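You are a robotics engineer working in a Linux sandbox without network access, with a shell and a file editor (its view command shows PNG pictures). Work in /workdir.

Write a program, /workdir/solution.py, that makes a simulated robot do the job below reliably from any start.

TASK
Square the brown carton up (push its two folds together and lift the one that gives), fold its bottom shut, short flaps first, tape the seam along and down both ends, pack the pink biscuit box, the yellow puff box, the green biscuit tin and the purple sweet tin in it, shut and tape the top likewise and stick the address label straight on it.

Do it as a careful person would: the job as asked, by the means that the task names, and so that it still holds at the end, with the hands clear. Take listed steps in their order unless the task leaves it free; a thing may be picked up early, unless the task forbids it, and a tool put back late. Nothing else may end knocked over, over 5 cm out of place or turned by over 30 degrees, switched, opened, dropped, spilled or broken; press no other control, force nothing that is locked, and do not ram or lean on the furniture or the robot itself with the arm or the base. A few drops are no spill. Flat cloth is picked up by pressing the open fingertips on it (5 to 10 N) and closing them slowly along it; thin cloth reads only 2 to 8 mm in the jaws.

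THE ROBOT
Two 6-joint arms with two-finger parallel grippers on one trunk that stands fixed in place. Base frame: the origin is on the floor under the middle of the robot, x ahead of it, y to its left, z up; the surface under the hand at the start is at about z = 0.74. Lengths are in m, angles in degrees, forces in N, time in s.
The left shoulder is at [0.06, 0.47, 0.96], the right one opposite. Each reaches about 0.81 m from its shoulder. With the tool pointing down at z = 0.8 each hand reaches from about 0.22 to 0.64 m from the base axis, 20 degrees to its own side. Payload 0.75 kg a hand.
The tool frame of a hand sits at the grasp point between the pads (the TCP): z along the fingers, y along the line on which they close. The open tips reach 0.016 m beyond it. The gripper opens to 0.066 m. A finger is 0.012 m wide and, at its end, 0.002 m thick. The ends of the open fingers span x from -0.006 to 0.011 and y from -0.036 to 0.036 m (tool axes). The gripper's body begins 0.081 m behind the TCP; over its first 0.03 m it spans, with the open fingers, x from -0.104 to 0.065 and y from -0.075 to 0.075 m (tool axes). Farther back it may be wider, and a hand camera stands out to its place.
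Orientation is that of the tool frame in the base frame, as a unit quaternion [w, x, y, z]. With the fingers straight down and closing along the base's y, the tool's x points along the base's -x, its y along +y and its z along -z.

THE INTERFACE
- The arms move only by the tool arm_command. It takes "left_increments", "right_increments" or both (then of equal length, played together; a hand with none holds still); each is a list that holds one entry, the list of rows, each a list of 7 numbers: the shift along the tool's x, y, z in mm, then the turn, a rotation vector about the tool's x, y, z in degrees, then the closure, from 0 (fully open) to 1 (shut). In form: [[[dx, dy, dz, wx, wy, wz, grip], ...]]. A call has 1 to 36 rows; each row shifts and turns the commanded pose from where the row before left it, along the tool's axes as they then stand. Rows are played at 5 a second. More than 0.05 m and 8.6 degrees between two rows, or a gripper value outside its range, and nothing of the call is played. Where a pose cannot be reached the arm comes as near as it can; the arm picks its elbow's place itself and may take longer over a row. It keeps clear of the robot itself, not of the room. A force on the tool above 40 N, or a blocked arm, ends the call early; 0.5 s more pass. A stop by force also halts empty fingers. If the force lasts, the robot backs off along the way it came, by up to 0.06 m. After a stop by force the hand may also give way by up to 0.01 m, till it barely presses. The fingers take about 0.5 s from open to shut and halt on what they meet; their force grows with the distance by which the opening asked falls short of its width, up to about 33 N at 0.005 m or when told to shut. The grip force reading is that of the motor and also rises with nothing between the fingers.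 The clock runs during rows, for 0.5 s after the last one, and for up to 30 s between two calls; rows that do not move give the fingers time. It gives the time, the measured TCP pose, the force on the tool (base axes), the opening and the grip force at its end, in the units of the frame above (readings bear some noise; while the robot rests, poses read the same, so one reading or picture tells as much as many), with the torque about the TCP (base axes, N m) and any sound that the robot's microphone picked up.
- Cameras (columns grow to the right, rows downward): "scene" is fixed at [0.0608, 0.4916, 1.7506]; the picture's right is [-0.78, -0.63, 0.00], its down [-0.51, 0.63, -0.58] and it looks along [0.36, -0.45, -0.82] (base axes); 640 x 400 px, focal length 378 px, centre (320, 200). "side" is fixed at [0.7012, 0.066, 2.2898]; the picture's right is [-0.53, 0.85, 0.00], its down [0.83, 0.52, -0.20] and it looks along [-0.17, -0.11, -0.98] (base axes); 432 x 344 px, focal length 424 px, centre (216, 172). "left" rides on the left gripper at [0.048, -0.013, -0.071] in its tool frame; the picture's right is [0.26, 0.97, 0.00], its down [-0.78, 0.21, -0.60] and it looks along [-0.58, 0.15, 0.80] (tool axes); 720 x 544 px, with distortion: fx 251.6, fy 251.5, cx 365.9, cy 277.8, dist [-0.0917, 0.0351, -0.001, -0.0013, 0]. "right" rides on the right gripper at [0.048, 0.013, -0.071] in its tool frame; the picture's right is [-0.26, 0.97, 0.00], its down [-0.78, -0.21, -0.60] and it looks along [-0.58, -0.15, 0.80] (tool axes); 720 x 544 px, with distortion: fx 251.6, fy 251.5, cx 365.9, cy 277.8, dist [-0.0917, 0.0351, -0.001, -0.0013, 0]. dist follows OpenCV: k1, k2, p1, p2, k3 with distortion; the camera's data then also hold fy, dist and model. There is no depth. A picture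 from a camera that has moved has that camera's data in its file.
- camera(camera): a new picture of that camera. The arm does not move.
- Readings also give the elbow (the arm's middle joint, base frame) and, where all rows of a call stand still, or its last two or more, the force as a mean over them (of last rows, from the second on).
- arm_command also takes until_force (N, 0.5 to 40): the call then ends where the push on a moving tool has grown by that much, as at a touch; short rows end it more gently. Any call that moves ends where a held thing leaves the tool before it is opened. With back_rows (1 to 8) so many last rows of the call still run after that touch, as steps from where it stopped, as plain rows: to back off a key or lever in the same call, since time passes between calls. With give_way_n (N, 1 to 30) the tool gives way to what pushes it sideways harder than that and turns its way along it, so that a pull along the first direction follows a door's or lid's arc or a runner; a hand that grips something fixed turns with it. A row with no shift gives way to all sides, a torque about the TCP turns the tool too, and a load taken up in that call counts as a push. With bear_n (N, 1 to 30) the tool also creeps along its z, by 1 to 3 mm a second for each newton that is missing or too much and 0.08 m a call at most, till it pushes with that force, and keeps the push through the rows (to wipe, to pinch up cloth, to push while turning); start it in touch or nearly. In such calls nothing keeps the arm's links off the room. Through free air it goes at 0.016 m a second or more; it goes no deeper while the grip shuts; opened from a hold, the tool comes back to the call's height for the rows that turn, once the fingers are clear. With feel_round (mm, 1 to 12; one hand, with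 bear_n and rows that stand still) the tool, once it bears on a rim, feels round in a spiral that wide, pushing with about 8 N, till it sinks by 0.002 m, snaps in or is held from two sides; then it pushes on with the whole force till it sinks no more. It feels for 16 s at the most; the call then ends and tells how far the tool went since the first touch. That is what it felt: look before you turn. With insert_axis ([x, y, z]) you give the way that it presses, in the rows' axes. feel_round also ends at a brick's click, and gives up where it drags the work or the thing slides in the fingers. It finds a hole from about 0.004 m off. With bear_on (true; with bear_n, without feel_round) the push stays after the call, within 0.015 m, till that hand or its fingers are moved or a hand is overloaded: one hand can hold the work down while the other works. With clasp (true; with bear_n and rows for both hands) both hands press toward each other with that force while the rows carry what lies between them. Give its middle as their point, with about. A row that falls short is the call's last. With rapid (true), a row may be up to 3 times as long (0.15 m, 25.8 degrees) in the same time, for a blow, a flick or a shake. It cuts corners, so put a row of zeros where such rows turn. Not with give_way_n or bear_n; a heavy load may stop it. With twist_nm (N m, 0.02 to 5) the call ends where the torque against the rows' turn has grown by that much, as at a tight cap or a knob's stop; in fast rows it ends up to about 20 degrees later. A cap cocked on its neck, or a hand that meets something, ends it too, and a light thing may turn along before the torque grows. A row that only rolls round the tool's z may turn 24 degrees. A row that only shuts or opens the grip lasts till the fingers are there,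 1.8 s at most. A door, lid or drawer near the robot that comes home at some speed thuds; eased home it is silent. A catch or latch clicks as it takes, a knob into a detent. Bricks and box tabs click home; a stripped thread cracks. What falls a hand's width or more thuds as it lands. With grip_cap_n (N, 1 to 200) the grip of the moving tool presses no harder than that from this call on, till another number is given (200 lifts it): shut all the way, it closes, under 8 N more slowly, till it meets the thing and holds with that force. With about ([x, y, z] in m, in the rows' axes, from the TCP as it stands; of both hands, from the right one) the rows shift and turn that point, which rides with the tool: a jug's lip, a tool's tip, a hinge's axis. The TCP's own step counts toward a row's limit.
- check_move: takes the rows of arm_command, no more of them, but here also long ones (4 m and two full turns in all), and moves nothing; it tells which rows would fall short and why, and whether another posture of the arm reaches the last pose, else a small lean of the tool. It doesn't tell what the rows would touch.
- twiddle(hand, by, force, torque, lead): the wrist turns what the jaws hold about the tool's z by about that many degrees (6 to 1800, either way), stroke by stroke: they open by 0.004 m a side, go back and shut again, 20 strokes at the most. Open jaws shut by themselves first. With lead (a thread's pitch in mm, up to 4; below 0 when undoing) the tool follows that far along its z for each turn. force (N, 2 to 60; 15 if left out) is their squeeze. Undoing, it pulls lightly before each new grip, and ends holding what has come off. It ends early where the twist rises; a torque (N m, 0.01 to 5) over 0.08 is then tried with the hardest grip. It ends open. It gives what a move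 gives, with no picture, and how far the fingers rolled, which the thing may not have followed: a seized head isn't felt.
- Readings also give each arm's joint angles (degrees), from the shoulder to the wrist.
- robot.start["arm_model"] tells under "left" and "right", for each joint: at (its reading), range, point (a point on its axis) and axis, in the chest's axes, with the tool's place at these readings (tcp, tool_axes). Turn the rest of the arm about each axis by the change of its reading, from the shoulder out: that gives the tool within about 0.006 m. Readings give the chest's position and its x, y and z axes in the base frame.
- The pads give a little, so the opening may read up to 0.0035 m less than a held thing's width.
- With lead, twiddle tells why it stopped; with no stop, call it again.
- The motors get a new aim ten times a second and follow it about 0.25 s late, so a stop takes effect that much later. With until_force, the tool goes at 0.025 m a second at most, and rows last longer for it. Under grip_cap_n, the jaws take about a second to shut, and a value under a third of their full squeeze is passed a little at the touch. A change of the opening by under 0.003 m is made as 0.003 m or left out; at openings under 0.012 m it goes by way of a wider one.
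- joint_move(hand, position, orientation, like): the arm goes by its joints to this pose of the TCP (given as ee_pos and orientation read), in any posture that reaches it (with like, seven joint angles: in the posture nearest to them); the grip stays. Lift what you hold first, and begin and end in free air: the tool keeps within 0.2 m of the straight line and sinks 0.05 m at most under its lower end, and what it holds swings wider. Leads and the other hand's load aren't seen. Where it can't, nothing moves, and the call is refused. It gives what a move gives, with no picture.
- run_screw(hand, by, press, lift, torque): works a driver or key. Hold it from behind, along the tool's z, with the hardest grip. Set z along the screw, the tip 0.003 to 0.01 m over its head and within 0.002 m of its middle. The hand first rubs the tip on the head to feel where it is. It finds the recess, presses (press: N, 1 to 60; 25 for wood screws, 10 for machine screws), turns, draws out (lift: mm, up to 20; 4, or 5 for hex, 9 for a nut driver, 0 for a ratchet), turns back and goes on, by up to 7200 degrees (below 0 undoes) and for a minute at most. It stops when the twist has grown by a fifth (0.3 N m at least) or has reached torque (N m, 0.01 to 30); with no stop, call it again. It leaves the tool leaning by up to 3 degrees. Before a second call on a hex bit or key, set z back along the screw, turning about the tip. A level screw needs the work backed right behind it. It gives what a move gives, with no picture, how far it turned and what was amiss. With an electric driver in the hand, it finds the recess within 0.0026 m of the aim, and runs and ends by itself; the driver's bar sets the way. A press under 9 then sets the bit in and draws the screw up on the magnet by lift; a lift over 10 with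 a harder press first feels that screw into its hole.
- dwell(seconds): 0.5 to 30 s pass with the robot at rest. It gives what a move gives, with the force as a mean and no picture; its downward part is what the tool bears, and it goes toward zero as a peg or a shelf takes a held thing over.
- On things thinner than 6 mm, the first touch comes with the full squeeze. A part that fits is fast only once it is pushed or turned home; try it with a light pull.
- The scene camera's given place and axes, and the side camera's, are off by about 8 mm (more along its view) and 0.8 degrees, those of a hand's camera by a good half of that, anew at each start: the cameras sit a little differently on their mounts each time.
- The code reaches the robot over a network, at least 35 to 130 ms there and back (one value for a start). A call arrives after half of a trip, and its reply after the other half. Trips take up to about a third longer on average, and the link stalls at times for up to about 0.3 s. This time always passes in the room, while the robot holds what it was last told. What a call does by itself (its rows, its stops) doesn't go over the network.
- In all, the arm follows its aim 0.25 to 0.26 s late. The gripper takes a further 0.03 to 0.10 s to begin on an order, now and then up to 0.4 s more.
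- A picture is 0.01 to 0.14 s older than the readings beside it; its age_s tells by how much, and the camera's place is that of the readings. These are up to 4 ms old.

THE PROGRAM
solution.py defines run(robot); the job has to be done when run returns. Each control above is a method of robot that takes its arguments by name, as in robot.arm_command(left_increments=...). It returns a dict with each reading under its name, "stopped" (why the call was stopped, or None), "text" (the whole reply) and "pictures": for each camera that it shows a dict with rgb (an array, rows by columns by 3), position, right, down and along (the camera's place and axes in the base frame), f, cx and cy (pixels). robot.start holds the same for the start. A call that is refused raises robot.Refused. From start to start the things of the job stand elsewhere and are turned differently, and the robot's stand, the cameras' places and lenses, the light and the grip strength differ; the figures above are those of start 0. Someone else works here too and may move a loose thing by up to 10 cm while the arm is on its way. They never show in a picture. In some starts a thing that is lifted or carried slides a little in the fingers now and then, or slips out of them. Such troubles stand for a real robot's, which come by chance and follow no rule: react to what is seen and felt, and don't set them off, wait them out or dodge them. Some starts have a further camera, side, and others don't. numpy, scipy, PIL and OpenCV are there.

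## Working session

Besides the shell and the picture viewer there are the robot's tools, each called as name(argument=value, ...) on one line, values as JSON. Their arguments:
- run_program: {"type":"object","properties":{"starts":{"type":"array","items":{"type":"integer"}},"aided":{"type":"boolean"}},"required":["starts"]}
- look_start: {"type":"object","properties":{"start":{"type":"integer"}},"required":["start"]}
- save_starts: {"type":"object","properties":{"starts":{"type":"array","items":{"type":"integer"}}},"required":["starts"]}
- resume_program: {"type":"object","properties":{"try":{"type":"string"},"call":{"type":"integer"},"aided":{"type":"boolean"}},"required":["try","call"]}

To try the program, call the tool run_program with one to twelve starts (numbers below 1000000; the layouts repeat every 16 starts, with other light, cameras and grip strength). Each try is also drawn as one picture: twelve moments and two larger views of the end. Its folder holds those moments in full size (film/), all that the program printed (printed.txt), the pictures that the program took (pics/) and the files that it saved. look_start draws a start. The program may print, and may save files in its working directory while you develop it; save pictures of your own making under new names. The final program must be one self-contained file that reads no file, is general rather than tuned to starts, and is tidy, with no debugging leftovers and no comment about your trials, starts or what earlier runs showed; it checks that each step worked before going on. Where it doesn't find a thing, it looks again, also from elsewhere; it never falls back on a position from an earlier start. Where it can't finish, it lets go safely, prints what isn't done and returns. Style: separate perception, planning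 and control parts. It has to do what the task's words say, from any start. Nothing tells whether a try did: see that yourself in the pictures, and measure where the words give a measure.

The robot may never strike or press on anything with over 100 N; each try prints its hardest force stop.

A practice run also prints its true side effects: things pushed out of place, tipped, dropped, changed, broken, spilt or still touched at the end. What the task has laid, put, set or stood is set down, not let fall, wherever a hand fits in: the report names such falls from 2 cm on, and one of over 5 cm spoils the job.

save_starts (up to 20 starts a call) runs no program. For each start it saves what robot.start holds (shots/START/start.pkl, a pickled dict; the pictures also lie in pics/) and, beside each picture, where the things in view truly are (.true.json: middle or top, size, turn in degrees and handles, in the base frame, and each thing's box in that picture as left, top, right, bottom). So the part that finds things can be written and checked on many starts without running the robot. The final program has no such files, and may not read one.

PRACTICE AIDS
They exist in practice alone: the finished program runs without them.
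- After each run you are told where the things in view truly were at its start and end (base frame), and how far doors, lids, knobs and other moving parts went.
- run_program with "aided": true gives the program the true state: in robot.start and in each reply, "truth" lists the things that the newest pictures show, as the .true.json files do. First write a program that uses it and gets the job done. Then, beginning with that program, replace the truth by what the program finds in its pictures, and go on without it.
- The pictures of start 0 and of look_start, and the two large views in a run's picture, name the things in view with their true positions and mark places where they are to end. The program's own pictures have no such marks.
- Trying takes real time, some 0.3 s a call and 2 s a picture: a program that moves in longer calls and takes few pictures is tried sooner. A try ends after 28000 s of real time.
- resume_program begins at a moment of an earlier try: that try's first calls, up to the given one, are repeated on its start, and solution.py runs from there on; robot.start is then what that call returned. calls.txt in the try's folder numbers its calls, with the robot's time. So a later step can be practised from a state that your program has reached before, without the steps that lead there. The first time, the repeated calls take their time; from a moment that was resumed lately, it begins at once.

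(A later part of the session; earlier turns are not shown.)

```bash
cd /workdir; cat dev/c_control.py; cat dev/d_task.py; cat dev/harness.py
```

```text
# ======================================================================
# Control
# ======================================================================

ROW_TIME, ROW_SHIFT, ROW_TURN, CALL_ROWS = 0.2, 0.042, 7.0, 36
FULL_OPENING = 0.066
JOINT_GIVE = np.array([0.9, 0.14, 0.15, 0.55, 0.55, 1.0])     # degrees per N m
JOINT_PLAY = np.array([0.06, 0.27, 0.27, 0.1, 0.17, 0.12])    # degrees, from friction
PLAY_PER_TORQUE = np.array([0, 0.06, 0, 0, 0, 0])
NO_LOAD = (0.0, np.zeros(3))
OPEN, SHUT = 0.0, 1.0


def closure(opening):
    return float(np.clip(1 - opening / FULL_OPENING, 0, 1))


def camera_mount(hand):
    s = SIDE[hand]
    axes = [[0.256 * s, -0.776, -0.5763], [0.9666, 0.2063 * s, 0.152 * s], [0.001 * s, -0.596, 0.803]]
    return pose((0.048, -0.0133 * s, -0.0707), square_up(np.array(axes)))


class Arm:
    """One arm: its calibration, its last readings and the command that it holds."""

    def __init__(self, hand):
        self.hand = hand
        self.offsets = np.zeros(6)
        self.mount = camera_mount(hand)
        self.cast = np.zeros(2)
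        self.blind = np.False_
        self.read = None
        self.aim = None
        self.command = None
        self.synced = False
        self.lean = np.zeros(6)
        self.grip = OPEN
        self.load = NO_LOAD
        self.carries = False
        self.push = np.zeros(3)
        self.push_point = np.zeros(3)
        self.width = FULL_OPENING
        self.force = np.zeros(3)

    def take_readings(self, reply):
        joints = np.array(reply[self.hand + "_joint angles"], float)[[0, 1, 3, 4, 5, 6]]
        J = jacobian(self.hand, joints)[:3]
        miss = np.array(reply[self.hand + "_ee_pos"]) - forward(self.hand, joints)[:3, 3]
        self.read = joints + np.degrees(J.T @ np.linalg.solve(J @ J.T + 0.01 * np.eye(3), miss))
        self.width = reply[self.hand + "_width"]
        self.force = np.array(reply.get(self.hand + "_mean force") or reply[self.hand + "_wrist_force"], float)
        self.torque = np.array(reply[self.hand + "_ft_torque"], float)

    @property
    def joints(self):
        return self.read + self.offsets

    @property
    def pose(self):
        return forward(self.hand, self.joints)

    @property
    def goal(self):
        return forward(self.hand, self.aim)

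    def command_for(self, q, lean):
        """The pose to command so that the soft joints come to rest at q."""
        torques = gravity_torques(self.hand, q, self.load)
        play = JOINT_PLAY + PLAY_PER_TORQUE * np.abs(torques)
        lever = forward(self.hand, q)[:3, :3] @ self.push_point
        torques = torques - jacobian(self.hand, q).T @ np.r_[self.push, np.cross(lever, self.push)]
        return forward(self.hand, q - self.offsets - JOINT_GIVE * torques + play * lean)

    def joints_along(self, poses):
        q, path = self.aim, []
        for T in poses:
            q = inverse(self.hand, T, q)
            if room_in_joints(None if q is None else q - self.offsets) < 0:
                raise Trouble(f"the {self.hand} hand cannot reach {np.round(T[:3, 3], 3)}")
            path.append(q)
        return path


def row_between(A, B, grip):
    D = inv(A) @ B
    return [*(D[:3, 3] * 1000).tolist(), *turn_of(D[:3, :3]).tolist(), float(grip)]


def rows_needed(A, B, speed):
    """How many rows the step takes at a speed in m/s; turns are slowed in proportion."""
    step = min(ROW_SHIFT, speed * ROW_TIME)
    turn = min(ROW_TURN, 1.5 + 250 * step)
    return max(np.linalg.norm(B[:3, 3] - A[:3, 3]) / step, np.linalg.norm(turn_of(A[:3, :3].T @ B[:3, :3])) / turn)


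class Body:
    """Both arms and the link to the robot."""

    def __init__(self, robot):
        self.robot = robot
        self.arms = {hand: Arm(hand) for hand in SIDE}
        self.note(robot.start)

    def note(self, reply):
        self.reply = reply
        for arm in self.arms.values():
            arm.take_readings(reply)
        return reply

    def place(self, hand, T):
        """Go to a pose by a joint move, after which the commanded pose is known exactly."""
        arm = self.arms[hand]
        q = inverse(hand, T, arm.joints)
        lean = np.clip((q - arm.joints) / 0.3, -1, 1)
        command = arm.command_for(q, lean)
        x, y, z, w = Rotation.from_matrix(command[:3, :3]).as_quat()
        like = np.insert(q - arm.offsets, 2, 0.0)
        self.note(self.robot.joint_move(hand=hand, position=command[:3, 3].tolist(),
                                        orientation=[w, x, y, z], like=like.tolist()))
        arm.aim, arm.lean, arm.command, arm.synced = q, lean, command, True

    def resync(self, *hands):
        """In free air, renew the commanded pose of hands that were stopped."""
        for hand in hands:
            if not self.arms[hand].synced:
                self.place(hand, self.arms[hand].goal)

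    def play(self, paths, grips=None, **options):
        """Play joint paths, one entry a row. Returns why they were stopped, or None."""
        count = max(len(path) for path in paths.values())
        steps = {}
        for hand, path in paths.items():
            arm = self.arms[hand]
            grip = (grips or {}).get(hand, arm.grip)
            grip = [grip] * count if np.isscalar(grip) else list(grip) + [grip[-1]] * count
            q, lean, steps[hand] = arm.aim, arm.lean, []
            for i in range(count):
                ahead = path[min(i, len(path) - 1)]
                lean, q = np.clip(lean + (ahead - q) / 0.15, -1, 1), ahead
                steps[hand].append((q, lean, arm.command_for(q, lean), grip[i]))
        while any(steps.values()):
            steps = self.split_long_rows(steps)
            count = len(next(iter(steps.values())))
            size = int(np.ceil(count / np.ceil(count / CALL_ROWS)))
            stopped, done = self.send({hand: s[:size] for hand, s in steps.items()}, options)
            if stopped and not self.only_card_gave_way(stopped):
                return stopped
            steps = {hand: s[done:] for hand, s in steps.items()}
        return None

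    def only_card_gave_way(self, stopped):
        """A flap that folds away between the fingers is reported like a lost load."""
        return "left the tool" in stopped and not any(arm.carries for arm in self.arms.values())

    def split_long_rows(self, steps):
        before = {hand: (arm.aim, arm.lean, arm.command, arm.grip) for hand, arm in self.arms.items()}
        result = {hand: [] for hand in steps}
        for row in zip(*steps.values()):
            pairs = {hand: (before[hand], step) for hand, step in zip(steps, row)}
            parts = int(max(rows_needed(a[2], b[2], 1.0) for a, b in pairs.values()) / 1.17) + 1
            for hand, (a, b) in pairs.items():
                for t in np.arange(1, parts + 1) / parts:
                    result[hand].append((a[0] + (b[0] - a[0]) * t, b[1], blend(a[2], b[2], t), b[3]))
                before[hand] = b
        return result

    def send(self, steps, options):
        rows = {}
        for hand, part in steps.items():
            commands = [self.arms[hand].command] + [step[2] for step in part]
            rows[hand + "_increments"] = [[row_between(A, step[2], step[3]) for A, step in zip(commands, part)]]
        reply = self.note(self.robot.arm_command(**rows, **options))
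        stopped = reply["stopped"] or ("out of reach" if "out of reach" in reply["text"] else None)
        done = len(part)
        digits = stopped.split("row ")[1].split()[0].strip(":,;") if "row " in (stopped or "") else ""
        if digits.isdigit():
            done = int(np.clip(int(digits), 1, done))
        for hand, part in steps.items():
            arm = self.arms[hand]
            if stopped:
                self.follow_stop(arm, part, done - 1, stopped)
            else:
                arm.aim, arm.lean, arm.command, arm.grip = part[-1]
        return stopped, done

    def follow_stop(self, arm, part, row, why):
        """Work out where a stop has left the commanded pose."""
        measured = forward(arm.hand, arm.read)
        arm.grip, arm.lean = part[row][3], part[row][1]
        if "row's line" in why:
            line = [arm.command] + [step[2] for step in part]
            along = [blend(line[row], line[row + 1], t) for t in np.linspace(-2, 1, 61)]
            arm.command = min(along, key=lambda T: np.linalg.norm(T[:3, 3] - measured[:3, 3]))
        else:
            arm.command = arm.command_for(arm.joints, 0) if "left the tool" in why else measured
        arm.aim, arm.synced = arm.joints, False

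    def move(self, speed=0.2, grips=None, until_force=None, **waypoints):
        """Straight tool moves through waypoints; with both hands the waypoints are passed together."""
        waypoints = {hand: [w] if isinstance(w, np.ndarray) else list(w) for hand, w in waypoints.items()}
        last = {hand: self.arms[hand].goal for hand in waypoints}
        legs = [{hand: w[min(i, len(w) - 1)] for hand, w in waypoints.items()}
                for i in range(max(len(w) for w in waypoints.values()))]
        ends = [last] + legs
        lengths = [max(1e-6, *(rows_needed(a[h], b[h], speed) for h in a)) for a, b in zip(ends, legs)]
        lengths = [np.ceil(n) if n > 1.5 else n for n in lengths]
        marks = np.r_[0, np.cumsum(lengths)]
        poses = {hand: [] for hand in waypoints}
        for s in np.linspace(0, marks[-1], max(1, int(np.ceil(marks[-1] - 1e-3))) + 1)[1:]:
            i = min(len(legs) - 1, int(np.searchsorted(marks, s) - 1))
            for hand in poses:
                poses[hand].append(blend(ends[i][hand], legs[i][hand], (s - marks[i]) / lengths[i]))
        paths = {hand: self.arms[hand].joints_along(p) for hand, p in poses.items()}
        return self.play(paths, grips, **({"until_force": until_force} if until_force else {}))

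    def swing(self, grips=None, **targets):
        """Free moves that are straight in the joints."""
        ends = {hand: inverse(hand, T) if T.ndim == 2 else T for hand, T in targets.items()}
        if any(room_in_joints(q) < 0 for q in ends.values()):
            raise Trouble("a pose is out of reach")
        count = 1
        for hand, q in ends.items():
            start = self.arms[hand].aim
            poses = [forward(hand, start + (q - start) * t) for t in np.linspace(0, 1, 9)]
            count = max(count, int(8 * max(rows_needed(A, B, 1.0) for A, B in zip(poses, poses[1:]))) + 1)
        return self.play({hand: [self.arms[hand].aim + (q - self.arms[hand].aim) * (i + 1) / count for i in range(count)]
                          for hand, q in ends.items()}, grips)

    def press(self, **forces):
        """Set the force with which hands bear on what they touch in the next moves."""
        for hand, force in forces.items():
            self.arms[hand].push = np.zeros(3) + force

    def hold(self, rows=1, cap=None, **grips):
        """Stand still and work the fingers."""
        return self.play({hand: [self.arms[hand].aim] * rows for hand in grips}, grips,
                         **({"grip_cap_n": cap} if cap else {}))


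# ======================================================================
# Planning
# ======================================================================

ROLLER_RADIUS = 0.011
ROLLER = pose((0.140, -0.051, 0.001), np.c_[(-cosd(55), -sind(55), 0), (0, 0, 1), (cosd(145), sind(145), 0)])
GUN_GRASP = pose((-0.040, -0.018, 0.001), tool(0, 0, 180))
GUN_NOSE = np.array((0.14, -0.051, -0.029))
GUN_LOAD = (0.42, at(inv(GUN_GRASP), (0.02, 0, 0)))


def touch(point, R, contact=(0, 0, 0.017)):
    """The tool pose that has a point of the hand at a point."""
    return pose(np.asarray(point, float) - R @ contact, R)


def finger_touch(point, R, opening, side):
    """The tool pose that has the tip of the finger on one side at a point."""
    return touch(point, R, (0.0025, np.sign(R[:, 1] @ side) * (opening / 2 + 0.001), 0.017))


def aim_tool(z, x):
    y = unit(np.cross(z, x))
    return np.c_[np.cross(y, unit(z)), y, unit(z)]


def within_reach(hand, T, reach=0.578):
    """The pose leant about the fingertips toward the shoulder as far as the arm needs."""
    tip = at(T, (0, 0, TIP))
    axis = unit(np.cross(-T[:3, 2], shoulder(hand) - tip))
    for lean in range(0, 60, 2):
        leant = about(tip, rot_vec(axis * lean)) @ T
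        if np.linalg.norm(at(leant, (0, 0, -HAND_LENGTH)) - shoulder(hand)) < reach:
            break
    return leant


def on_flap(angle, radius, off=CARD):
    """How far inward and how far up from its hinge a point on a flap's outer face lies."""
    return radius * sind(angle) - off * cosd(angle), radius * cosd(angle) + off * sind(angle)


def over_short_wall(hand, inward, up):
    """Fingers open along the seam, the inner one at a place counted from the short flap's hinge."""
    s = SIDE[hand]
    return finger_touch((0.022, s * (HALF_LENGTH - inward), up - SHORT_DROP), tool(0, 15), FULL_OPENING, -s * Y)


def on_long_flap(hand, angle, radius=0.052, off=CARD):
    s = SIDE[hand]
    inward, up = on_flap(angle, radius, off)
    return touch((s * (HALF_WIDTH - inward), 0.002 * s, up), rot_y(12 * s) @ tool(-90 * s, 32, 90 - 90 * s))


def astride_seam(up, along=0.045):
    return touch((0, along, up), tool(-90, 42), (0.008, 0, 0.017))


def beside_seam(up):
    return touch((0.058, 0.055, up), aim_tool((-0.55, -0.35, -0.76), -X))


def with_roller(across, along, up, pitch):
    """The hand's pose for a place of the gun's roller, in the frame of the carton's shut face."""
    return pose((across, along, up), rot_z(90) @ rot_y(pitch)) @ inv(ROLLER) @ GUN_GRASP


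def gun_raising(lying):
    """Hand poses that stand the gun up while its nose stays on the table."""
    nose = at(lying, GUN_NOSE)
    upright = pose(nose, rot_z(heading(lying[:3, 0]) / 2 + 145)) @ inv(ROLLER)
    poses = []
    for t in np.linspace(0.06, 1, 13):
        R = blend(lying, upright, t)[:3, :3]
        poses.append(touch(nose + Z * 0.013 * np.sqrt(max(0, 1 - R[2, 2] ** 2)), R, GUN_NOSE) @ GUN_GRASP)
    return poses


def on_end_wall(hand, height, rise, roll, swing=0.0, off=0.0):
    """Shut fingertips on an end wall, the hand rising from them at an angle and rolled about the wall's normal."""
    s = SIDE[hand]
    R = rot_z(swing) @ rot_x(s * rise) @ rot_y(roll) @ tool(-90 * s, 90)
    return touch((0, s * (HALF_LENGTH + CARD + off + 0.002), height), R, (0.0025, 0, 0.017))


def inside_long_flap(hand, angle, radius=0.055):
    """Shut fingertips on the inner face of a long flap that leans outward by an angle; the right hand has the far one."""
    s = SIDE[hand]
    inward, up = on_flap(-angle, radius, -0.003)
    return touch((-s * (HALF_WIDTH - inward), 0.002 * s, up), rot_y(-10 * (hand == "right")) @ tool(-90 * s, 35, 0))


# ---- development harness (not part of the final program)
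import pickle, os, sys, time, traceback, json
np.set_printoptions(precision=3, suppress=True, linewidth=220)
LOG = open('log.txt', 'w')
def log(*a): print(*a, file=LOG, flush=True)
class Tap:
    def __init__(s, robot): s.r = robot; s.start = robot.start; s.Refused = robot.Refused; s.n = 0; s.truth = {}; s.clock = robot.start.get('clock', 0); s.see(robot.start)
    def see(s, r):
        s.clock = r.get('clock', s.clock)
        for t in r.get('truth') or []: s.truth[t['name']] = dict(t, at=s.clock)
    def __getattr__(s, name):
        def f(**k):
            r = getattr(s.r, name)(**k); s.n += 1; s.see(r); s.last = r
            extra = [l for l in r['text'].split('\n') if not l.startswith(('left_', 'right_', 'chest', 'clock', 'right joints', 'left joints', 'stops so far', 'taken'))]
            if extra: log('   !', s.n, r.get('clock'), ' | '.join(extra)[:330])
            return r
        return f
def tstate(tap):
    T = tap.truth; c = T.get('brown carton', {}); s = f"carton {c.get('centre')} yaw {c.get('yaw')} tilt {c.get('tilt')} "
    for n, t in sorted(T.items()):
        if 'now' in t: s += ''.join(w[0] for w in n.split()[2:]) + ('=' if t['at'] >= tap.clock - 0.01 else '~') + f"{t['now']:.0f} "
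    return s
def snap(b, tag, cams=('scene',)):
    for c in cams:
        r = b.robot.camera(camera=c); p = r['pictures'][c]
        cv2.imwrite(f's{b.robot.n:03d}_{tag}_{c}.png', p['rgb'][:, :, ::-1])
        pickle.dump((p, {h: (a.read, a.offsets, a.mount, a.width) for h, a in b.arms.items()}, b.robot.truth), open(f's{b.robot.n:03d}_{tag}_{c}.pkl', 'wb'))
    log(b.robot.n, tag, tstate(b.robot))
def status(b, tag='', hands=SIDE):
    for h in hands:
        a = b.arms[h]; log(b.robot.n, tag, h[0], 'p', a.pose[:3, 3], 'err', ((a.pose - a.goal)[:3, 3] * 1000).round(1), 'F', a.force.round(1), 'M', a.torque, 'w', a.width)
def save(b, tag, **extra):
    pickle.dump((b.robot.n, {h: a.__dict__ for h, a in b.arms.items()}, b.robot.truth, extra), open(f'state_{tag}.pkl', 'wb')); log('== saved', tag, 'call', b.robot.n)
def restore(b, path):
    n, arms, truth, extra = pickle.load(open(path, 'rb')); b.robot.n = n; b.robot.truth = {**truth, **b.robot.truth}
    for h in arms: b.arms[h].__dict__.update(arms[h])
    return extra
CAL = {2: {'left': ([1.36, .45, -.21, -4.33, .06, -2.65], [2.86, 2.88, 3.28, -.21, .06, .06]), 'right': ([-.95, .35, -.5, 1.15, 1.65, -.18], [-2.67, 3.84, 7.05, .62, 0, .02])}}
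def known(b, st=2):
    for h, a in b.arms.items(): a.offsets = np.array(CAL[st][h][0]); a.mount = camera_mount(h) @ small_pose(CAL[st][h][1])
REC=[]
def run(robot):
    b = Body(Tap(robot)); send = b.send
    def spy(steps, options):
        r = send(steps, options)
        for h, a in b.arms.items():
            if a.command is not None: REC.append((b.robot.n, h, r, a.command.copy(), a.read.copy(), a.force.copy(), a.torque.copy(), a.aim.copy(), a.offsets.copy(), a.lean.copy()))
        return r
    b.send = spy
    try: experiment(b)
    except Exception: log(traceback.format_exc()); print('EXC')
    pickle.dump(REC, open('rec.pkl', 'wb'))
def cp(point,R,c): return pose(np.asarray(point)-R@np.asarray(c),R)
def resync(b,hands=SIDE):
    for h in hands:
        a=b.arms[h]; a.aim=a.joints; a.lean=np.zeros(6); a.command=a.command_for(a.aim,a.lean)
def ang(b,n): return b.robot.truth['brown carton '+n]['now']
def ctr(b,n=''): return np.array(b.robot.truth[('brown carton '+n).strip()]['centre'])
def goto(b,hand,T,near=None,grip=None):
    q=inverse(hand,T,b.arms[hand].aim if near is None else np.array(near,float)); log('goto',hand,q)
    return b.swing(grips={hand:grip} if grip is not None else None,**{hand:q})
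def eye(b,hand,target,dist,R):
    m=b.arms[hand].mount; d=unit((-0.12,0,1))
    return pose(np.asarray(target)-R@(m[:3,3]+dist*d),R)
def begin(b):
    known(b)
    for h,a in b.arms.items(): b.place(h,pose((0.33,0.33*SIDE[h],0.98),tool(0,0)))
def gun_true(b):
    t=b.robot.truth['blue tape gun']; return pose(t['centre'],rot_z(t['yaw']))
_ROLLER=pose((0.140,-0.051,0.001),np.c_[(-cosd(55),-sind(55),0),(0,0,1),(cosd(145),sind(145),0)])
def _gun_at(H,p,travel,pitch=0): return pose(p,rot_z(travel)@rot_y(pitch))@inv(H@ROLLER)
def with_x(az,tilt,want):
    return max((tool(az,tilt,r) for r in (0,90,-90,180)),key=lambda R:R[:,0]@np.array(want,float))
def hinge(b,name):
    """frame of a flap: origin on hinge, x inward, y along hinge, z up"""
    t=b.robot.truth['brown carton '+name]; y=unit(np.array(t['axis'])*[1,1,0]); return pose(t['pivot'],np.c_[np.cross(y,Z),y,Z])
def onflap(F,a,r,v=0,off=0.0035): return at(F,(r*sind(a)-off*cosd(a),v,r*cosd(a)+off*sind(a)))
def _aim_tool(z,x):
    z=unit(z); y=unit(np.cross(z,x)); return np.c_[np.cross(y,z),y,z]
def carton_true(b,top):
    c=(ctr(b)+ctr(b,'back wall'))/2; return flat_pose(c[0],c[1],b.robot.truth['brown carton']['yaw']+90,top)
def gs(b,tag,cams=('scene',)):
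    R=b.arms['right']; snap(b,tag,cams); status(b,tag)
    t=b.robot.truth['blue tape gun']; G=inv(b.S)@R.pose@inv(GUN_GRASP)@ROLLER; log('    gun-model',((gun_true(b)-R.pose@inv(GUN_GRASP))[:3,3]*1000).round(1), t['tilt'], 'roller S', G[:3,3], 'pitch', round(-np.degrees(np.arcsin(G[2,0])),1), R.joints.round())
```

```bash
cd /workdir/dev; for e in e6 e7 e8 e9 e10 e11 e12 e13; do echo "#### $e"; cat $e.py; done; cat dv.py; cat mk last dry.py /tmp/fake.py
```

```text
#### e6
def experiment(b):
    restore(b,'../054_start2/state_taped.pkl'); L,R=b.arms['left'],b.arms['right']
    S=carton_true(b,0.86); yaw=heading(S[:3,0]); log(S)
    for h in SIDE: b.arms[h].push_point=np.array((0,0,0.017))
    def clamp(C,f): b.press(**{h:C[:3,:3]@(0,-SIDE[h]*f,0) for h in SIDE})
    def hands(C,off=0): return {h:C@on_end_wall(h,0,40,90,-0.7*heading(C[:3,0]),off) for h in SIDE}
    b.swing(grips={h:closure(0.002) for h in SIDE},**{h:inverse(h,within_reach(h,shifted(hands(S,0.025)[h],(0,0,0.10))),b.arms[h].aim) for h in SIDE})
    b.move(0.1,**{h:within_reach(h,T) for h,T in hands(S,0.02).items()}); b.move(0.04,**{h:within_reach(h,T,0.585) for h,T in hands(S,0.0).items()})
    S2=flat_pose(0.38,-0.02,0,0.86)
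    for t in (0,0.25,0.5,0.75,1):
        C=blend(S,S2,t); clamp(C,6); b.move(0.08,**{h:within_reach(h,T,0.585) for h,T in hands(C).items()})
    clamp(S2,0); b.move(0.05,**hands(S2,0.015)); snap(b,'carried'); status(b); S=carton_true(b,0)
    def way(steps,off=0): return {h:[S@on_end_wall(h,z,rise,roll,0,off) for z,rise,roll in steps] for h in SIDE}
    b.move(0.1,**way([(0.835,9,90)],0.012)); b.move(0.04,**way([(0.835,9,90)])); clamp(S,7); b.hold(2,left=L.grip,right=R.grip); snap(b,'clamp'); status(b)
    b.move(0.08,**way([(0.93,3,90)])); snap(b,'up'); status(b)
    b.move(0.1,**way([(0.93,3,r) for r in (120,150,180)])); snap(b,'half'); status(b)
    b.move(0.1,**way([(0.93,3,r) for r in (210,240,270)])); snap(b,'over'); status(b)
    b.move(0.08,**way([(0.835,9,270)])); b.move(0.03,**way([(0.823,9,270)])); snap(b,'down'); status(b)
    clamp(S,0); b.move(0.05,**way([(0.823,9,270)],0.02)); b.move(0.15,**way([(0.88,25,270),(0.96,45,270)],0.04)); b.resync(*SIDE); snap(b,'turned'); save(b,'turned')
    S=carton_true(b,0.8415); S=flat_pose(S[0,3],S[1,3],wrap(heading(S[:3,0]),180),0.8415)
    b.swing(**{h:inverse(h,S@shifted(inside_long_flap(h,-20),(0,0,0.06)),b.arms[h].aim) for h in SIDE})
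    b.move(0.1,**{h:S@inside_long_flap(h,-15) for h in SIDE}); last=-15
    for a,f in ((20,(3,1)),(50,(2,2)),(80,(0,3))):
        b.press(**{h:S[:3,:3]@(-SIDE[h]*f[0],0,-f[1]) for h in SIDE})
        b.move(0.05,**{h:[S@inside_long_flap(h,t) for t in np.linspace(last,a,4)] for h in SIDE}); last=a; status(b,f'a{a}'); snap(b,f'a{a}')
    b.press(left=0,right=0)
    b.move(0.1,**{h:[S@inside_long_flap(h,50),S@inside_long_flap(h,20),S@shifted(inside_long_flap(h,20),(0,0.05*SIDE[h],0.1))] for h in SIDE}); snap(b,'splayed'); save(b,'splayed',S=S)
#### e7
def experiment(b):
    restore(b,'../060_start2/state_turned.pkl'); L,R=b.arms['left'],b.arms['right']
    S=carton_true(b,0.838); S=flat_pose(S[0,3],S[1,3],wrap(heading(S[:3,0]),180),0.838); log(S)
    b.swing(**{h:inverse(h,S@shifted(inside_long_flap(h,-20),(0,0,0.06)),b.arms[h].aim) for h in SIDE})
    b.move(0.1,**{h:S@inside_long_flap(h,-15) for h in SIDE}); last=-15; snap(b,'in')
    for a,f in ((20,(1,0)),(50,(1,1)),(80,(0,2))):
        b.press(**{h:S[:3,:3]@(-SIDE[h]*f[0],0,-f[1]) for h in SIDE})
        b.move(0.05,**{h:[S@inside_long_flap(h,t) for t in np.linspace(last,a,4)] for h in SIDE}); last=a; status(b,f'a{a}'); snap(b,f'a{a}')
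    b.press(left=0,right=0)
    b.move(0.1,**{h:[S@inside_long_flap(h,50),S@inside_long_flap(h,20),S@shifted(inside_long_flap(h,20),(0,0.05*SIDE[h],0.1))] for h in SIDE}); snap(b,'splayed'); save(b,'splayed',S=S)
#### e8
def experiment(b):
    S=restore(b,'../064_start2/state_splayed.pkl')['S']; L,R=b.arms['left'],b.arms['right']
    b.swing(right=inverse('right',pose((0.33,-0.33,1.0),tool(0,0)),R.aim))
    for name,side,layer in (('pink biscuit box',1,0),('yellow puff box',-1,0),('green biscuit tin',1,1),('purple sweet tin',-1,1)):
        t=b.robot.truth[name]; G=flat_pose(t['centre'][0],t['centre'][1],t['yaw']+90,t['foot_top_z'][1])
        S=carton_true(b,0.838); S=flat_pose(S[0,3],S[1,3],wrap(heading(S[:3,0]),180),0.838)
        if layer==0:
            H=touch((0,0,-0.015),tool(-90,12,0),(0.0025,0,0.017)); put=S@pose((side*0.032,0,0.7475+0.036+0.006-0.838),rot_y(-11*side))
        else:
            H=touch((0,0,-0.016),tool(0,12*(side>0),0),(0.0025,0,0.017)); put=S@pose((side*0.032,0,0.7475+0.073+0.005-0.838),rot_x(-5))
        goto(b,'left',shifted(G@H,(0,0,0.17)),grip=OPEN)
        b.move(0.2,left=shifted(G@H,(0,0,0.04))); snap(b,'over',('left',)); b.move(0.06,left=G@H); b.hold(6,cap=9,left=SHUT); status(b,'grip',['left']); log(b.reply['left_grip_force'])
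        b.move(0.15,left=shifted(G@H,(0,0,0.20))); status(b,'lift',['left']); snap(b,'lift',('left',))
        top=S@pose((0,0,0.13),put[:3,:3]@inv(S)[:3,:3])
        b.move(0.2,left=[within_reach('left',shifted(top@H,(0,0.15,0.01))),within_reach('left',top@H)]); snap(b,'above',('left',))
        b.move(0.1,left=[within_reach('left',shifted(put,S[:3,:3]@(-side*0.02,0,0.10))@H,0.585),shifted(put,S[:3,:3]@(-side*0.003,0,0.02))@H]); b.move(0.04,left=put@H); status(b,'put',['left']); snap(b,'put',('left','scene')); log(b.robot.truth[name])
        b.hold(3,left=closure(0.058 if layer==0 else 0.064))
        b.move(0.1,left=[shifted(put,S[:3,:3]@(-side*0.003,0,0.02))@H,within_reach('left',shifted(put,S[:3,:3]@(-side*0.02,0,0.10))@H,0.585),within_reach('left',top@H)]); snap(b,'out',('left','scene')); t=b.robot.truth[name]; log(t, at(inv(S),t['centre']))
    goto(b,'left',pose((0.33,0.33,1.0),tool(0,0)),grip=OPEN); snap(b,'packed'); save(b,'packed',S=S)
#### e9
def up_true(b,z=0.8385):
    S=carton_true(b,z); return flat_pose(S[0,3],S[1,3],wrap(heading(S[:3,0]),180),z)
def goods(b,S):
    log('   goods',[ (at(inv(S),b.robot.truth[n]['centre']),b.robot.truth[n]['tilt']) for n in ('pink biscuit box','yellow puff box','green biscuit tin','purple sweet tin')])
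DRY='dry' in os.getcwd()
def experiment(b):
    restore(b,'../065_start2/state_packed.pkl'); L,R=b.arms['left'],b.arms['right']; S=up_true(b)
    def short(h,a,r=0.047,off=CARD): return S@over_short_wall(h,*on_flap(a,r,off))
    b.swing(grips={'left':0,'right':0},**{h:inverse(h,short(h,0,0.11,0.035),np.array((40,10,90,0,70,40))) for h in SIDE})
    b.move(0.1,**{h:short(h,0,0.055,0.02) for h in SIDE}); last=0
    for a,f in ((40,(3,0)),(80,(1,2))):
        b.press(**{h:S[:3,:3]@(0,-SIDE[h]*f[0],-f[1]) for h in SIDE})
        b.move(0.05,**{h:[short(h,t) for t in np.linspace(last,a,5)] for h in SIDE}); last=a; status(b,f'a{a}'); snap(b,f'a{a}')
    b.press(left=-3*Z,right=-3*Z)
    b.move(0.05,**{h:[S@over_short_wall(h,0.045,-0.01),S@over_short_wall(h,0.04,-0.03)] for h in SIDE}); status(b,'down'); snap(b,'down')
    b.press(left=0,right=0); ws=[closure(w) for w in (0.05,0.036,0.024,0.016,0.011,0.011)]
    b.hold(6,cap=200,left=ws,right=ws); status(b,'pinch'); snap(b,'pinch'); goods(b,S)
    S2=flat_pose(0.425,-0.035,42,0.8385); rel={h:inv(S)@b.arms[h].goal for h in SIDE}
    way=[shifted(blend(S,S2,t),(0,0,0.002)) for t in np.linspace(0,1,6)]+[S2]
    b.move(0.06,**{h:[W@rel[h] for W in way] for h in SIDE}); status(b,'moved'); snap(b,'moved'); S=S2; goods(b,S)
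    b.hold(4,left=0,right=0)
    b.move(0.1,**{h:[S@over_short_wall(h,0.05,0.01),within_reach(h,S@over_short_wall(h,0.03,0.11))] for h in SIDE}); b.resync(*SIDE); snap(b,'short'); save(b,'short',S=S)
    S=up_true(b) if not DRY else S; log(S); goods(b,S)
    b.swing(grips={'left':closure(0.002),'right':closure(0.002)},**{h:inverse(h,within_reach(h,S@on_long_flap(h,0,0.105,0.065)),b.arms[h].aim) for h in SIDE}); log(L.aim,R.aim)
    b.move(0.1,**{h:S@on_long_flap(h,0,0.048,0.065) for h in SIDE}); snap(b,'out'); last=0
    for a,f in ((0,(4,0)),(40,(6,2)),(70,(3,6)),(95,(0,9))):
        b.press(**{h:S[:3,:3]@(-SIDE[h]*f[0],0,-f[1]) for h in SIDE})
        b.move(0.05,**{h:[S@on_long_flap(h,t) for t in np.linspace(last,a,5)] for h in SIDE}); last=a; status(b,f'a{a}'); snap(b,f'a{a}')
    b.press(left=0,right=0)
    b.move(0.1,**{h:[S@on_long_flap(h,60),S@on_long_flap(h,30),S@shifted(on_long_flap(h,25),(0,0.05*SIDE[h],0.06))] for h in SIDE}); snap(b,'rel'); save(b,'long',S=S)
    S=up_true(b) if not DRY else S
    b.move(0.15,left=S@astride_seam(0.08),right=shifted(R.goal,(-0.05,-0.12,0.05)),grips={'left':0})
    b.move(0.05,left=S@astride_seam(0.03)); b.press(left=-12*Z); b.move(0.05,left=S@astride_seam(0.0)); status(b,'held'); snap(b,'held'); save(b,'held',S=S)
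#### e10
DRY='dry' in os.getcwd()
def up_true(b,z=0.8385):
    S=carton_true(b,z); return flat_pose(S[0,3],S[1,3],wrap(heading(S[:3,0]),180),z)
def beside_seam(up):
    return touch((0.058, 0.055, up), aim_tool((-0.55, -0.35, -0.76), -X))
def experiment(b):
    S=restore(b,'../067_start2/state_held.pkl')['S']; L,R=b.arms['left'],b.arms['right']; b.S=S; L.carries=R.carries=False
    G0=gun_true(b); T=G0@pose(GUN_GRASP[:3,3],rot_x(6)@GUN_GRASP[:3,:3])
    goto(b,'right',pose((0.40,-0.38,1.0),tool(10,0)))
    goto(b,'right',T@pose((0,0,-0.15)),near=(10,10,100,-170,-70,0),grip=closure(0.05)); b.move(0.1,right=[T@pose((0,0,-0.02)),T])
    b.hold(5,right=SHUT);  status(b,'shut',['right']); G=shifted(G0,(-0.05,0,0)); ps=gun_raising(G); b.move(0.05,right=ps[0])
    R.load=(0.25,np.zeros(3)); b.move(0.1,right=ps[1:])
    R.load=GUN_LOAD; b.move(0.1,right=shifted(R.goal,(0,0,0.15)))
    goto(b,'right',S@with_roller(0,-0.15,0.06,-45),near=(20,20,100,-40,-50,40)); b.move(0.12,right=S@with_roller(0,-0.14,-0.055,-72)); gs(b,'ready'); save(b,'ready',S=S)
    R.push_point=(inv(GUN_GRASP)@ROLLER)[:3,3]; V=S[:3,:3]
    E=HALF_LENGTH+CARD; r=ROLLER_RADIUS
    b.press(left=-18*Z); b.hold(2,left=0)
    b.move(0.04,right=S@with_roller(0,-E-r-0.002,-0.055,-72))
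    b.press(right=V@(0,7,0)); b.move(0.02,right=S@with_roller(0,-E-r,-0.055,-72)); b.hold(2,right=1); gs(b,'touch')
    b.move(0.03,right=S@with_roller(0,-E-r,-0.01,-72)); gs(b,'wall')
    for a,p in ((30,-65),(60,-50),(90,-35)):
        b.press(right=V@(0,7*cosd(a),-8*sind(a)))
        b.move(0.04,right=[S@with_roller(0,-E-r*cosd(t),CARD+r*sind(t),p) for t in (a-30,a-15,a)][(a>30):])
    gs(b,'edge')
    b.move(0.04,right=S@with_roller(0,-0.05,CARD+r,-20)); gs(b,'top1'); save(b,'top1',S=S)
    b.press(left=0); b.move(0.08,left=[S@astride_seam(0.025),S@beside_seam(0.03),S@beside_seam(0.008)],grips={'left':closure(0.002)}); b.press(left=-15*Z); b.move(0.04,left=S@beside_seam(0.0)); gs(b,'beside'); save(b,'beside',S=S)
    b.move(0.04,right=S@with_roller(0,0.03,CARD+r,-10)); gs(b,'top2')
    b.move(0.04,right=S@with_roller(0,0.10,CARD+r,10)); gs(b,'top3'); save(b,'top3',S=S)
    b.press(right=V@(0,1.5,-7)); b.move(0.04,right=S@with_roller(0,E,CARD+r,18)); gs(b,'top4')
    b.press(right=V@(0,0,-4)); b.move(0.03,right=S@with_roller(0,E+r+0.008,CARD+r*0.5,18)); gs(b,'over')
    b.press(right=0); b.move(0.03,right=S@with_roller(0,E+r+0.006,-0.005,18)); gs(b,'down')
    b.press(right=V@(0,-6,0)); b.move(0.03,right=S@with_roller(0,E+r,-0.005,18));b.hold(1,right=1); gs(b,'press')
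    b.move(0.03,right=S@with_roller(0,E+r,-0.047,18)); gs(b,'w2'); save(b,'w2',S=S)
    for p in (8,-2,-12):
        b.move(0.04,right=S@with_roller(0,E+r,-0.047,p)); gs(b,f'p{p}')
    b.press(right=0); b.move(0.04,right=S@with_roller(0,E+r+0.03,-0.047,-12))
    b.press(left=0); b.move(0.1,left=S@beside_seam(0.05)); 
    b.move(0.1,right=[S@with_roller(0,E+r+0.05,0.03,-20),S@with_roller(0,0.0,0.15,-20)]); gs(b,'away',('left','scene')); save(b,'away',S=S)
    goto(b,'right',shifted(ps[-1],(0,0,0.2)),near=(-15,20,110,-70,-80,-10)); b.move(0.15,right=shifted(ps[-1],(0,0,0.01))); R.load=(0.25,np.zeros(3))
    b.move(0.1,right=ps[::-1]); b.move(0.05,right=T); R.load=NO_LOAD; R.push_point=np.zeros(3); b.hold(2,right=1)
    b.hold(4,right=closure(0.05)); b.move(0.1,right=T@pose((0,0,-0.15)))
    goto(b,'right',pose((0.40,-0.38,1.0),tool(10,0)),near=(10,0,100,0,80,0),grip=0)
    b.move(0.15,left=shifted(L.goal,(0,0.1,0.08)),grips={'left':0}); snap(b,'end',('left','right','scene')); save(b,'taped',S=S)
#### e11
def gs(b,tag,cams=('scene',)):
    R=b.arms['right']; snap(b,tag,cams) if cams else None
    t=b.robot.truth['blue tape gun']; G=inv(b.S)@R.pose@inv(GUN_GRASP)@ROLLER; V=b.S[:3,:3]
    log('   ',tag,'roller',G[:3,3],'pitch', round(-np.degrees(np.arcsin(G[2,0])),1),'side',round(np.degrees(np.arcsin(G[2,1])),1),'yaw',round(heading(-G[:3,1]),1),'F',(V.T@R.force).round(1),'M',(V.T@R.torque).round(2),'gm',(V.T@(gun_true(b)-R.pose@inv(GUN_GRASP))[:3,3]*1000).round(1),'hd',(V.T@(np.array(t['handles'][0])-at(R.pose@inv(GUN_GRASP),(-0.0934,-0.017,0)))*1000).round(1),t['tilt'],R.width)
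def look_at(b,hand,target,azimuth,down,dist):
    m=b.arms[hand].mount; R=tool(azimuth,90-down-30); d=R@m[:3,2]
    return pose(np.asarray(target)-d*dist-R@m[:3,3],R)
def experiment(b):
    S=restore(b,'../068_start2/state_ready.pkl')['S']; L,R=b.arms['left'],b.arms['right']; b.S=S
    R.push_point=(inv(GUN_GRASP)@ROLLER)[:3,3]; V=S[:3,:3]
    E=HALF_LENGTH+CARD; r=ROLLER_RADIUS; top=0.0015
    def roller(): return at(inv(S)@R.pose,R.push_point)
    def roll(tag,speed,push,*way):
        b.press(right=V@(0,*push)); b.move(speed,right=[S@with_roller(0,*w) for w in way]); gs(b,tag)
    b.press(left=-18*Z); b.hold(2,left=0)
    roll('near',0.04,(0,0),(-E-r-0.008,-0.038,-72))
    roll('touch',0.02,(7,1),(-E-r,-0.038,-72))
    roll('wall',0.03,(7,4),(-E-r,-0.002,-65))
    roll('climb',0.03,(4.5,4),(-E-r+0.003,0.010,-55),(-E-0.002,top+r+0.004,-45))
    roll('land',0.03,(3,-3),(-E+0.008,top+r,-35))
    sink=0
    def along(y,p,f=9):
        nonlocal sink
        roll(f'y{y}',0.04,(3,-f),(y,top+r+sink,p)); sink=np.clip(roller()[2]-top-r,-0.012,0.01)
    along(-0.095,-30); along(-0.05,-25)
    b.press(left=0); b.move(0.08,left=[S@astride_seam(0.025),S@beside_seam(0.03),S@beside_seam(0.008)],grips={'left':closure(0.002)}); b.press(left=-15*Z); b.move(0.04,left=S@beside_seam(0.0))
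    along(0.01,-25); along(0.06,-20); along(0.09,0,8); along(0.108,22,7); save(b,'edge',S=S,sink=sink)
    roll('over',0.03,(2,-3),(E+r+0.01,top+r*0.5+sink,22))
    roll('down',0.03,(0,0),(E+r+0.006,-0.003+sink/2,22))
    roll('press',0.03,(-7,0),(E+r,-0.003+sink/2,22))
    roll('w',0.03,(-7,-2),(E+r,-0.036+sink/2,22)); save(b,'w',S=S)
    for p in (15,10,5,0): roll(f'p{p}',0.04,(-7,0),(E+r,-0.036+sink/2,p))
    roll('off',0.04,(0,0),(E+r+0.03,-0.036,0))
    b.press(left=0); b.move(0.1,left=S@beside_seam(0.05)); 
    b.move(0.1,right=[S@with_roller(0,E+r+0.05,0.03,-20),S@with_roller(0,0.0,0.15,-20)])
    G0=flat_pose(0.459,-0.368,10,0.769); T=G0@pose(GUN_GRASP[:3,3],rot_x(6)@GUN_GRASP[:3,:3]); ps=gun_raising(shifted(G0,(-0.05,0,0)))
    goto(b,'right',shifted(ps[-1],(0,0,0.2)),near=(-15,20,110,-70,-80,-10)); b.move(0.15,right=shifted(ps[-1],(0,0,0.01))); R.load=(0.25,np.zeros(3))
    b.move(0.1,right=ps[::-1]); b.move(0.05,right=T); R.load=NO_LOAD; R.push_point=np.zeros(3); b.hold(2,right=1)
    b.hold(4,right=closure(0.05)); b.move(0.1,right=T@pose((0,0,-0.15)))
    goto(b,'right',pose((0.40,-0.38,1.0),tool(10,0)),near=(10,0,100,0,80,0),grip=0)
    b.move(0.15,left=shifted(L.goal,(0,0.1,0.08)),grips={'left':0})
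    goto(b,'left',look_at(b,'left',at(S,(0,0.11,-0.03)),-50,40,0.2),near=(30,0,100,0,60,0),grip=0); snap(b,'end',('left',))
    goto(b,'right',look_at(b,'right',at(S,(0,-0.11,-0.03)),110,55,0.2),near=(30,0,100,0,60,0)); snap(b,'end',('right',))
    save(b,'taped',S=S)
#### e12
def look_at(b,hand,target,azimuth,down,dist):
    m=b.arms[hand].mount; R=tool(azimuth,90-down-30); d=R@m[:3,2]
    return pose(np.asarray(target)-d*dist-R@m[:3,3],R)
def lab(b,tag,cams=('scene','right')):
    snap(b,tag,cams); status(b,tag,['right']); t=b.robot.truth['address label']; log('   ',{k:v for k,v in t.items() if k not in('name','box')})
def pinch(along,up,p,across=0): return touch((along,across,up),tool(0,90-p,90),(0.0025,0,0.017))
def experiment(b):
    S=restore(b,'../072_start2/state_taped.pkl')['S']; L,R=b.arms['left'],b.arms['right']; b.S=S
    t=b.robot.truth['address label']; A=flat_pose(t['centre'][0],t['centre'][1],t['yaw']+90,0.815)
    goto(b,'left',pose((0.33,0.3,1.0),tool(0,0)),near=(30,0,100,0,60,0))
    goto(b,'right',look_at(b,'right',at(A,(-0.02,0,0)),0,65,0.18),near=(0,0,100,0,60,0)); lab(b,'look')
    goto(b,'right',A@pinch(-0.09,0.06,35),grip=closure(0.026)); b.move(0.08,right=[A@pinch(-0.075,0,35)]); b.move(0.04,right=A@pinch(-0.042,0,35)); lab(b,'at'); save(b,'at',S=S,A=A)
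    b.hold(4,right=SHUT); lab(b,'shut')
    b.move(0.03,right=A@pinch(-0.04,0.02,35)); lab(b,'up2')
    b.move(0.03,right=A@pinch(-0.035,0.05,35)); lab(b,'up5')
    b.move(0.05,right=A@pinch(-0.035,0.10,25)); lab(b,'up10')
    b.move(0.05,right=A@pinch(-0.035,0.15,10)); lab(b,'up15'); save(b,'label',S=S,A=A)
#### e13
def lab(b,tag,cams=('scene','right')):
    snap(b,tag,cams); status(b,tag); t=b.robot.truth['address label']; log('   ',at(inv(b.S),t['centre']),{k:v for k,v in t.items() if k not in('name','box')})
def pinch(along,up,p,across=0): return touch((across,along,up),tool(90,90-p,90),(0.0025,0,0.017))
def look_at(b,hand,target,azimuth,down,dist):
    m=b.arms[hand].mount; R=tool(azimuth,90-down-30); d=R@m[:3,2]
    return pose(np.asarray(target)-d*dist-R@m[:3,3],R)
def experiment(b):
    S=restore(b,'../073_start2/state_label.pkl')['S']; L,R=b.arms['left'],b.arms['right']; b.S=S; a=-0.033
    goto(b,'right',S@pinch(-0.04,0.15,28,a)); log(R.aim); lab(b,'over',('scene','right','left'))
    b.move(0.08,right=S@pinch(-0.024,0.075,28,a)); lab(b,'h75')
    b.move(0.04,right=S@pinch(-0.024,0.06,28,a)); lab(b,'h60'); save(b,'h60',S=S)
    b.move(0.04,right=S@pinch(-0.036,0.035,28,a)); lab(b,'h35')
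    b.move(0.04,right=S@pinch(-0.042,0.008,28,a)); lab(b,'h8'); save(b,'h8',S=S)
    def pad(x,y,up): return S@touch((x,y,up),tool(-90,35),(0.008,0,0.017))
    goto(b,'left',pad(a,0.06,0.07),grip=closure(0.04)); b.move(0.08,left=pad(a,0.045,0.012)); b.press(left=-6*Z); b.move(0.03,left=pad(a,0.045,0.002)); lab(b,'pressed',('scene','left'))
    b.move(0.04,left=pad(a,0.0,0.002)); lab(b,'stroked',('scene','left')); save(b,'stroked',S=S)
    b.move(0.03,right=[S@pinch(-0.042,0.011,28,a)]*3,grips={'right':closure(0.012)}); b.hold(3,right=closure(0.012)); lab(b,'open',('scene','left','right'))
    b.move(0.03,right=S@pinch(-0.09,0.016,28,a)); lab(b,'back',('scene','left','right'))
    b.move(0.1,right=S@pinch(-0.13,0.08,45,a-0.05))
    b.move(0.04,left=pad(a,-0.055,0.002)); lab(b,'stroked2',('scene','left'))
    b.press(left=0); b.move(0.1,left=pad(a,0.0,0.08))
    goto(b,'left',look_at(b,'left',at(S,(a,0,0)),-50,60,0.2)); lab(b,'end',('scene','left','right'))
import pickle,glob,sys
exec(open('/workdir/dev/a_geom.py').read())
for f in sorted(glob.glob('/workdir/dev/b_*.py')): exec(open(f).read())
exec(open('/workdir/dev/c_control.py').read())
for f in sorted(glob.glob('/workdir/dev/d_*.py')): exec(open(f).read())
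np.set_printoptions(precision=3,suppress=True,linewidth=200)
def proj(p,T,X):
    c=(np.asarray(X)-T[:3,3])@T[:3,:3]; x=c[...,0]/c[...,2]; y=c[...,1]/c[...,2]
    if 'dist' in p:
        k1,k2,p1,p2,k3=p['dist']; r=x*x+y*y; f=1+k1*r+k2*r*r
        x,y=x*f+2*p1*x*y+p2*(r+2*x*x), y*f+p1*(r+2*y*y)+2*p2*x*y
    u=np.stack([p['f']*x+p['cx'],p.get('fy',p['f'])*y+p['cy']],-1); u[c[...,2]<0.005]=-1e4; return u
def ortho_view(p,T,o,ex,ey,ra,rb,res,grid=0.01,gamma=0.55):
    a=np.arange(ra[0],ra[1],res); b=np.arange(rb[1],rb[0],-res)
    P=np.asarray(o)+a[None,:,None]*np.asarray(ex)+b[:,None,None]*np.asarray(ey); u=proj(p,T,P).astype(np.float32)
    im=cv2.remap(p['rgb'],u[...,0],u[...,1],cv2.INTER_CUBIC); im=(255*(im/255.)**gamma).astype(np.uint8); ov=im.copy()
    for g in np.arange(np.ceil(ra[0]/grid)*grid,ra[1],grid):
        x=int(round((g-ra[0])/res)); cv2.line(ov,(x,0),(x,len(b)),(255,0,0),1); cv2.putText(im,f'{g*1000:.0f}',(x+1,10),0,0.33,(255,255,0),1)
    for g in np.arange(np.ceil(rb[0]/grid)*grid,rb[1],grid):
        y=int(round((rb[1]-g)/res)); cv2.line(ov,(0,y),(len(a),y),(255,0,0),1); cv2.putText(im,f'{g*1000:.0f}',(1,y-1),0,0.33,(255,255,0),1)
    return cv2.addWeighted(im,0.7,ov,0.3,0)
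def show(ims,cols=3,out='/workdir/v/a.png'):
    h=max(i.shape[0] for i in ims);w=max(i.shape[1] for i in ims);cols=min(cols,len(ims)); W=np.zeros((h*-(-len(ims)//cols),w*cols,3),np.uint8)
    for k,i in enumerate(ims): W[k//cols*h:k//cols*h+i.shape[0],k%cols*w:k%cols*w+i.shape[1]]=i
    cv2.imwrite(out,W[:,:,::-1])
def load(pat):
    f=sorted(glob.glob('/workdir/runs/'+pat))[-1]; p,arms,truth=pickle.load(open(f,'rb')); c=f[:-4].split('_')[-1]
    tcp={h:forward(h,a[0]+a[1]) for h,a in arms.items()}
    T=tcp[c]@arms[c][2] if c in arms else pose(p['position'],square_up(np.c_[p['right'],p['down'],p['along']]))
    return p,T,tcp,truth
def mkview(d,arm):
    arm.read=d['read']; v=View(d['picture'],arm); v.d=d; return v
def overlay(v,solids,ev=None,camera=None,scale=0.6):
    p=v.d['picture']; K=np.array([[p['f'],0,p['cx']],[0,p['fy'],p['cy']],[0,0,1]]); im=cv2.undistort(p['rgb'],K,np.array(p['dist']))
    im=(255*(im/255.)**0.75).astype(np.uint8)
    if solids:
        px,hs=hulls_of(v,solids,camera); m=paint([px[h] for h in hs],im.shape[:2]); cs,_=cv2.findContours(m,cv2.RETR_LIST,cv2.CHAIN_APPROX_NONE); cv2.drawContours(im,cs,-1,(255,0,0),1)
        if ev is not None:
            for t in Outline(v,ev,solids,camera,4).target: cv2.circle(im,tuple(np.int32(t+0.5).tolist()),2,(0,0,255),-1)
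    return cv2.resize(im[::-1,::-1],None,fx=scale,fy=scale,interpolation=cv2.INTER_AREA)
def flat_true(t):
    t=t['brown carton']; yaw=t['yaw']+90; c=np.array(t['centre'])-rot_z(yaw)@(0,0.075,0); return Carton('lying',c[0],c[1],yaw,88)
#!/bin/bash
cd /workdir/dev; cat a_geom.py $(ls b_*.py 2>/dev/null) c_control.py $(ls d_*.py 2>/dev/null) harness.py $1 > ../solution.py; python3 -m py_compile ../solution.py
#!/bin/bash
cd /workdir/runs; d=$(ls -d [0-9]*/|sort|tail -1); cd $d; echo $d; cat log.txt; [ $# -gt 0 ] && python3 /workdir/dev/mont.py $(for p in $1; do ls $p; done) -g 0.75 -r ${@:2}
"""kinematic dry run of ../solution.py's experiment: flags unreachable poses and joint jumps"""
import os,sys,pickle
os.makedirs('/workdir/runs/dry',exist_ok=True); os.chdir('/workdir/runs/dry')
g={'__name__':'sol'}; exec(compile(open('/workdir/solution.py').read(),'solution.py','exec'),g)
np=g['np']; start=pickle.load(open('/workdir/shots/2/start.pkl','rb'))
class Fake:
    Refused=Exception
    def __init__(s): s.start=start
b=g['Body'](g['Tap'](Fake())); rows=[0]
def send(steps,options):
    for h,part in steps.items():
        a=b.arms[h]; q=np.array([a.aim]+[p[0] for p in part]); j=np.abs(np.diff(q,axis=0)).max(); room=min(g['room_in_joints'](x) for x in q)
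        if j>25 or room<4: print('call',b.robot.n+1,h,'jump',j.round(),'room',round(room,1),q[0].round(),q[-1].round())
        a.aim,a.lean,a.command,a.grip=part[-1]; a.read=a.aim-a.offsets
    rows[0]+=len(part)+2.5; b.robot.n+=1; return None,len(part)
def place(h,T):
    a=b.arms[h]; a.aim=g['inverse'](h,T,a.joints); a.command=a.command_for(a.aim,0); a.read=a.aim-a.offsets; a.synced=True; b.robot.n+=1
b.send=send; b.place=place
def snap(b,tag,cams=('scene',)): b.robot.n+=len(cams)
g['snap']=snap; g['save']=lambda *a,**k:None; g['gs']=lambda *a,**k:None
g['experiment'](b); print('dry ok, calls',b.robot.n,'seconds',rows[0]*0.2)
import os,pickle,json
os.chdir('/workdir/runs/dry')
g={'__name__':'sol'}; exec(compile(open('/workdir/solution.py').read(),'solution.py','exec'),g); np=g['np']
for s in (0,4,5,7,9,11):
    start=pickle.load(open(f'/workdir/shots/{s}/start.pkl','rb')); tr=[]
    for c in ('scene','side','left','right'):
        j=json.load(open(f'/workdir/shots/{s}/pics/000_{c}.true.json')); tr+=(j if isinstance(j,list) else j.get('things',j.get('truth')))
    start['truth']=tr+[dict(name='blue tape gun',centre=[0.36,-0.37,0.769],yaw=10)]
    class Fake:
        Refused=Exception
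        def __init__(s): s.start=start
        def __getattr__(s,n): return lambda **k: dict(start,text='') if n!='camera' else dict(pictures=start['pictures'],text='')
    g['run'](Fake())
print(open('log.txt').read()[-300:])
```

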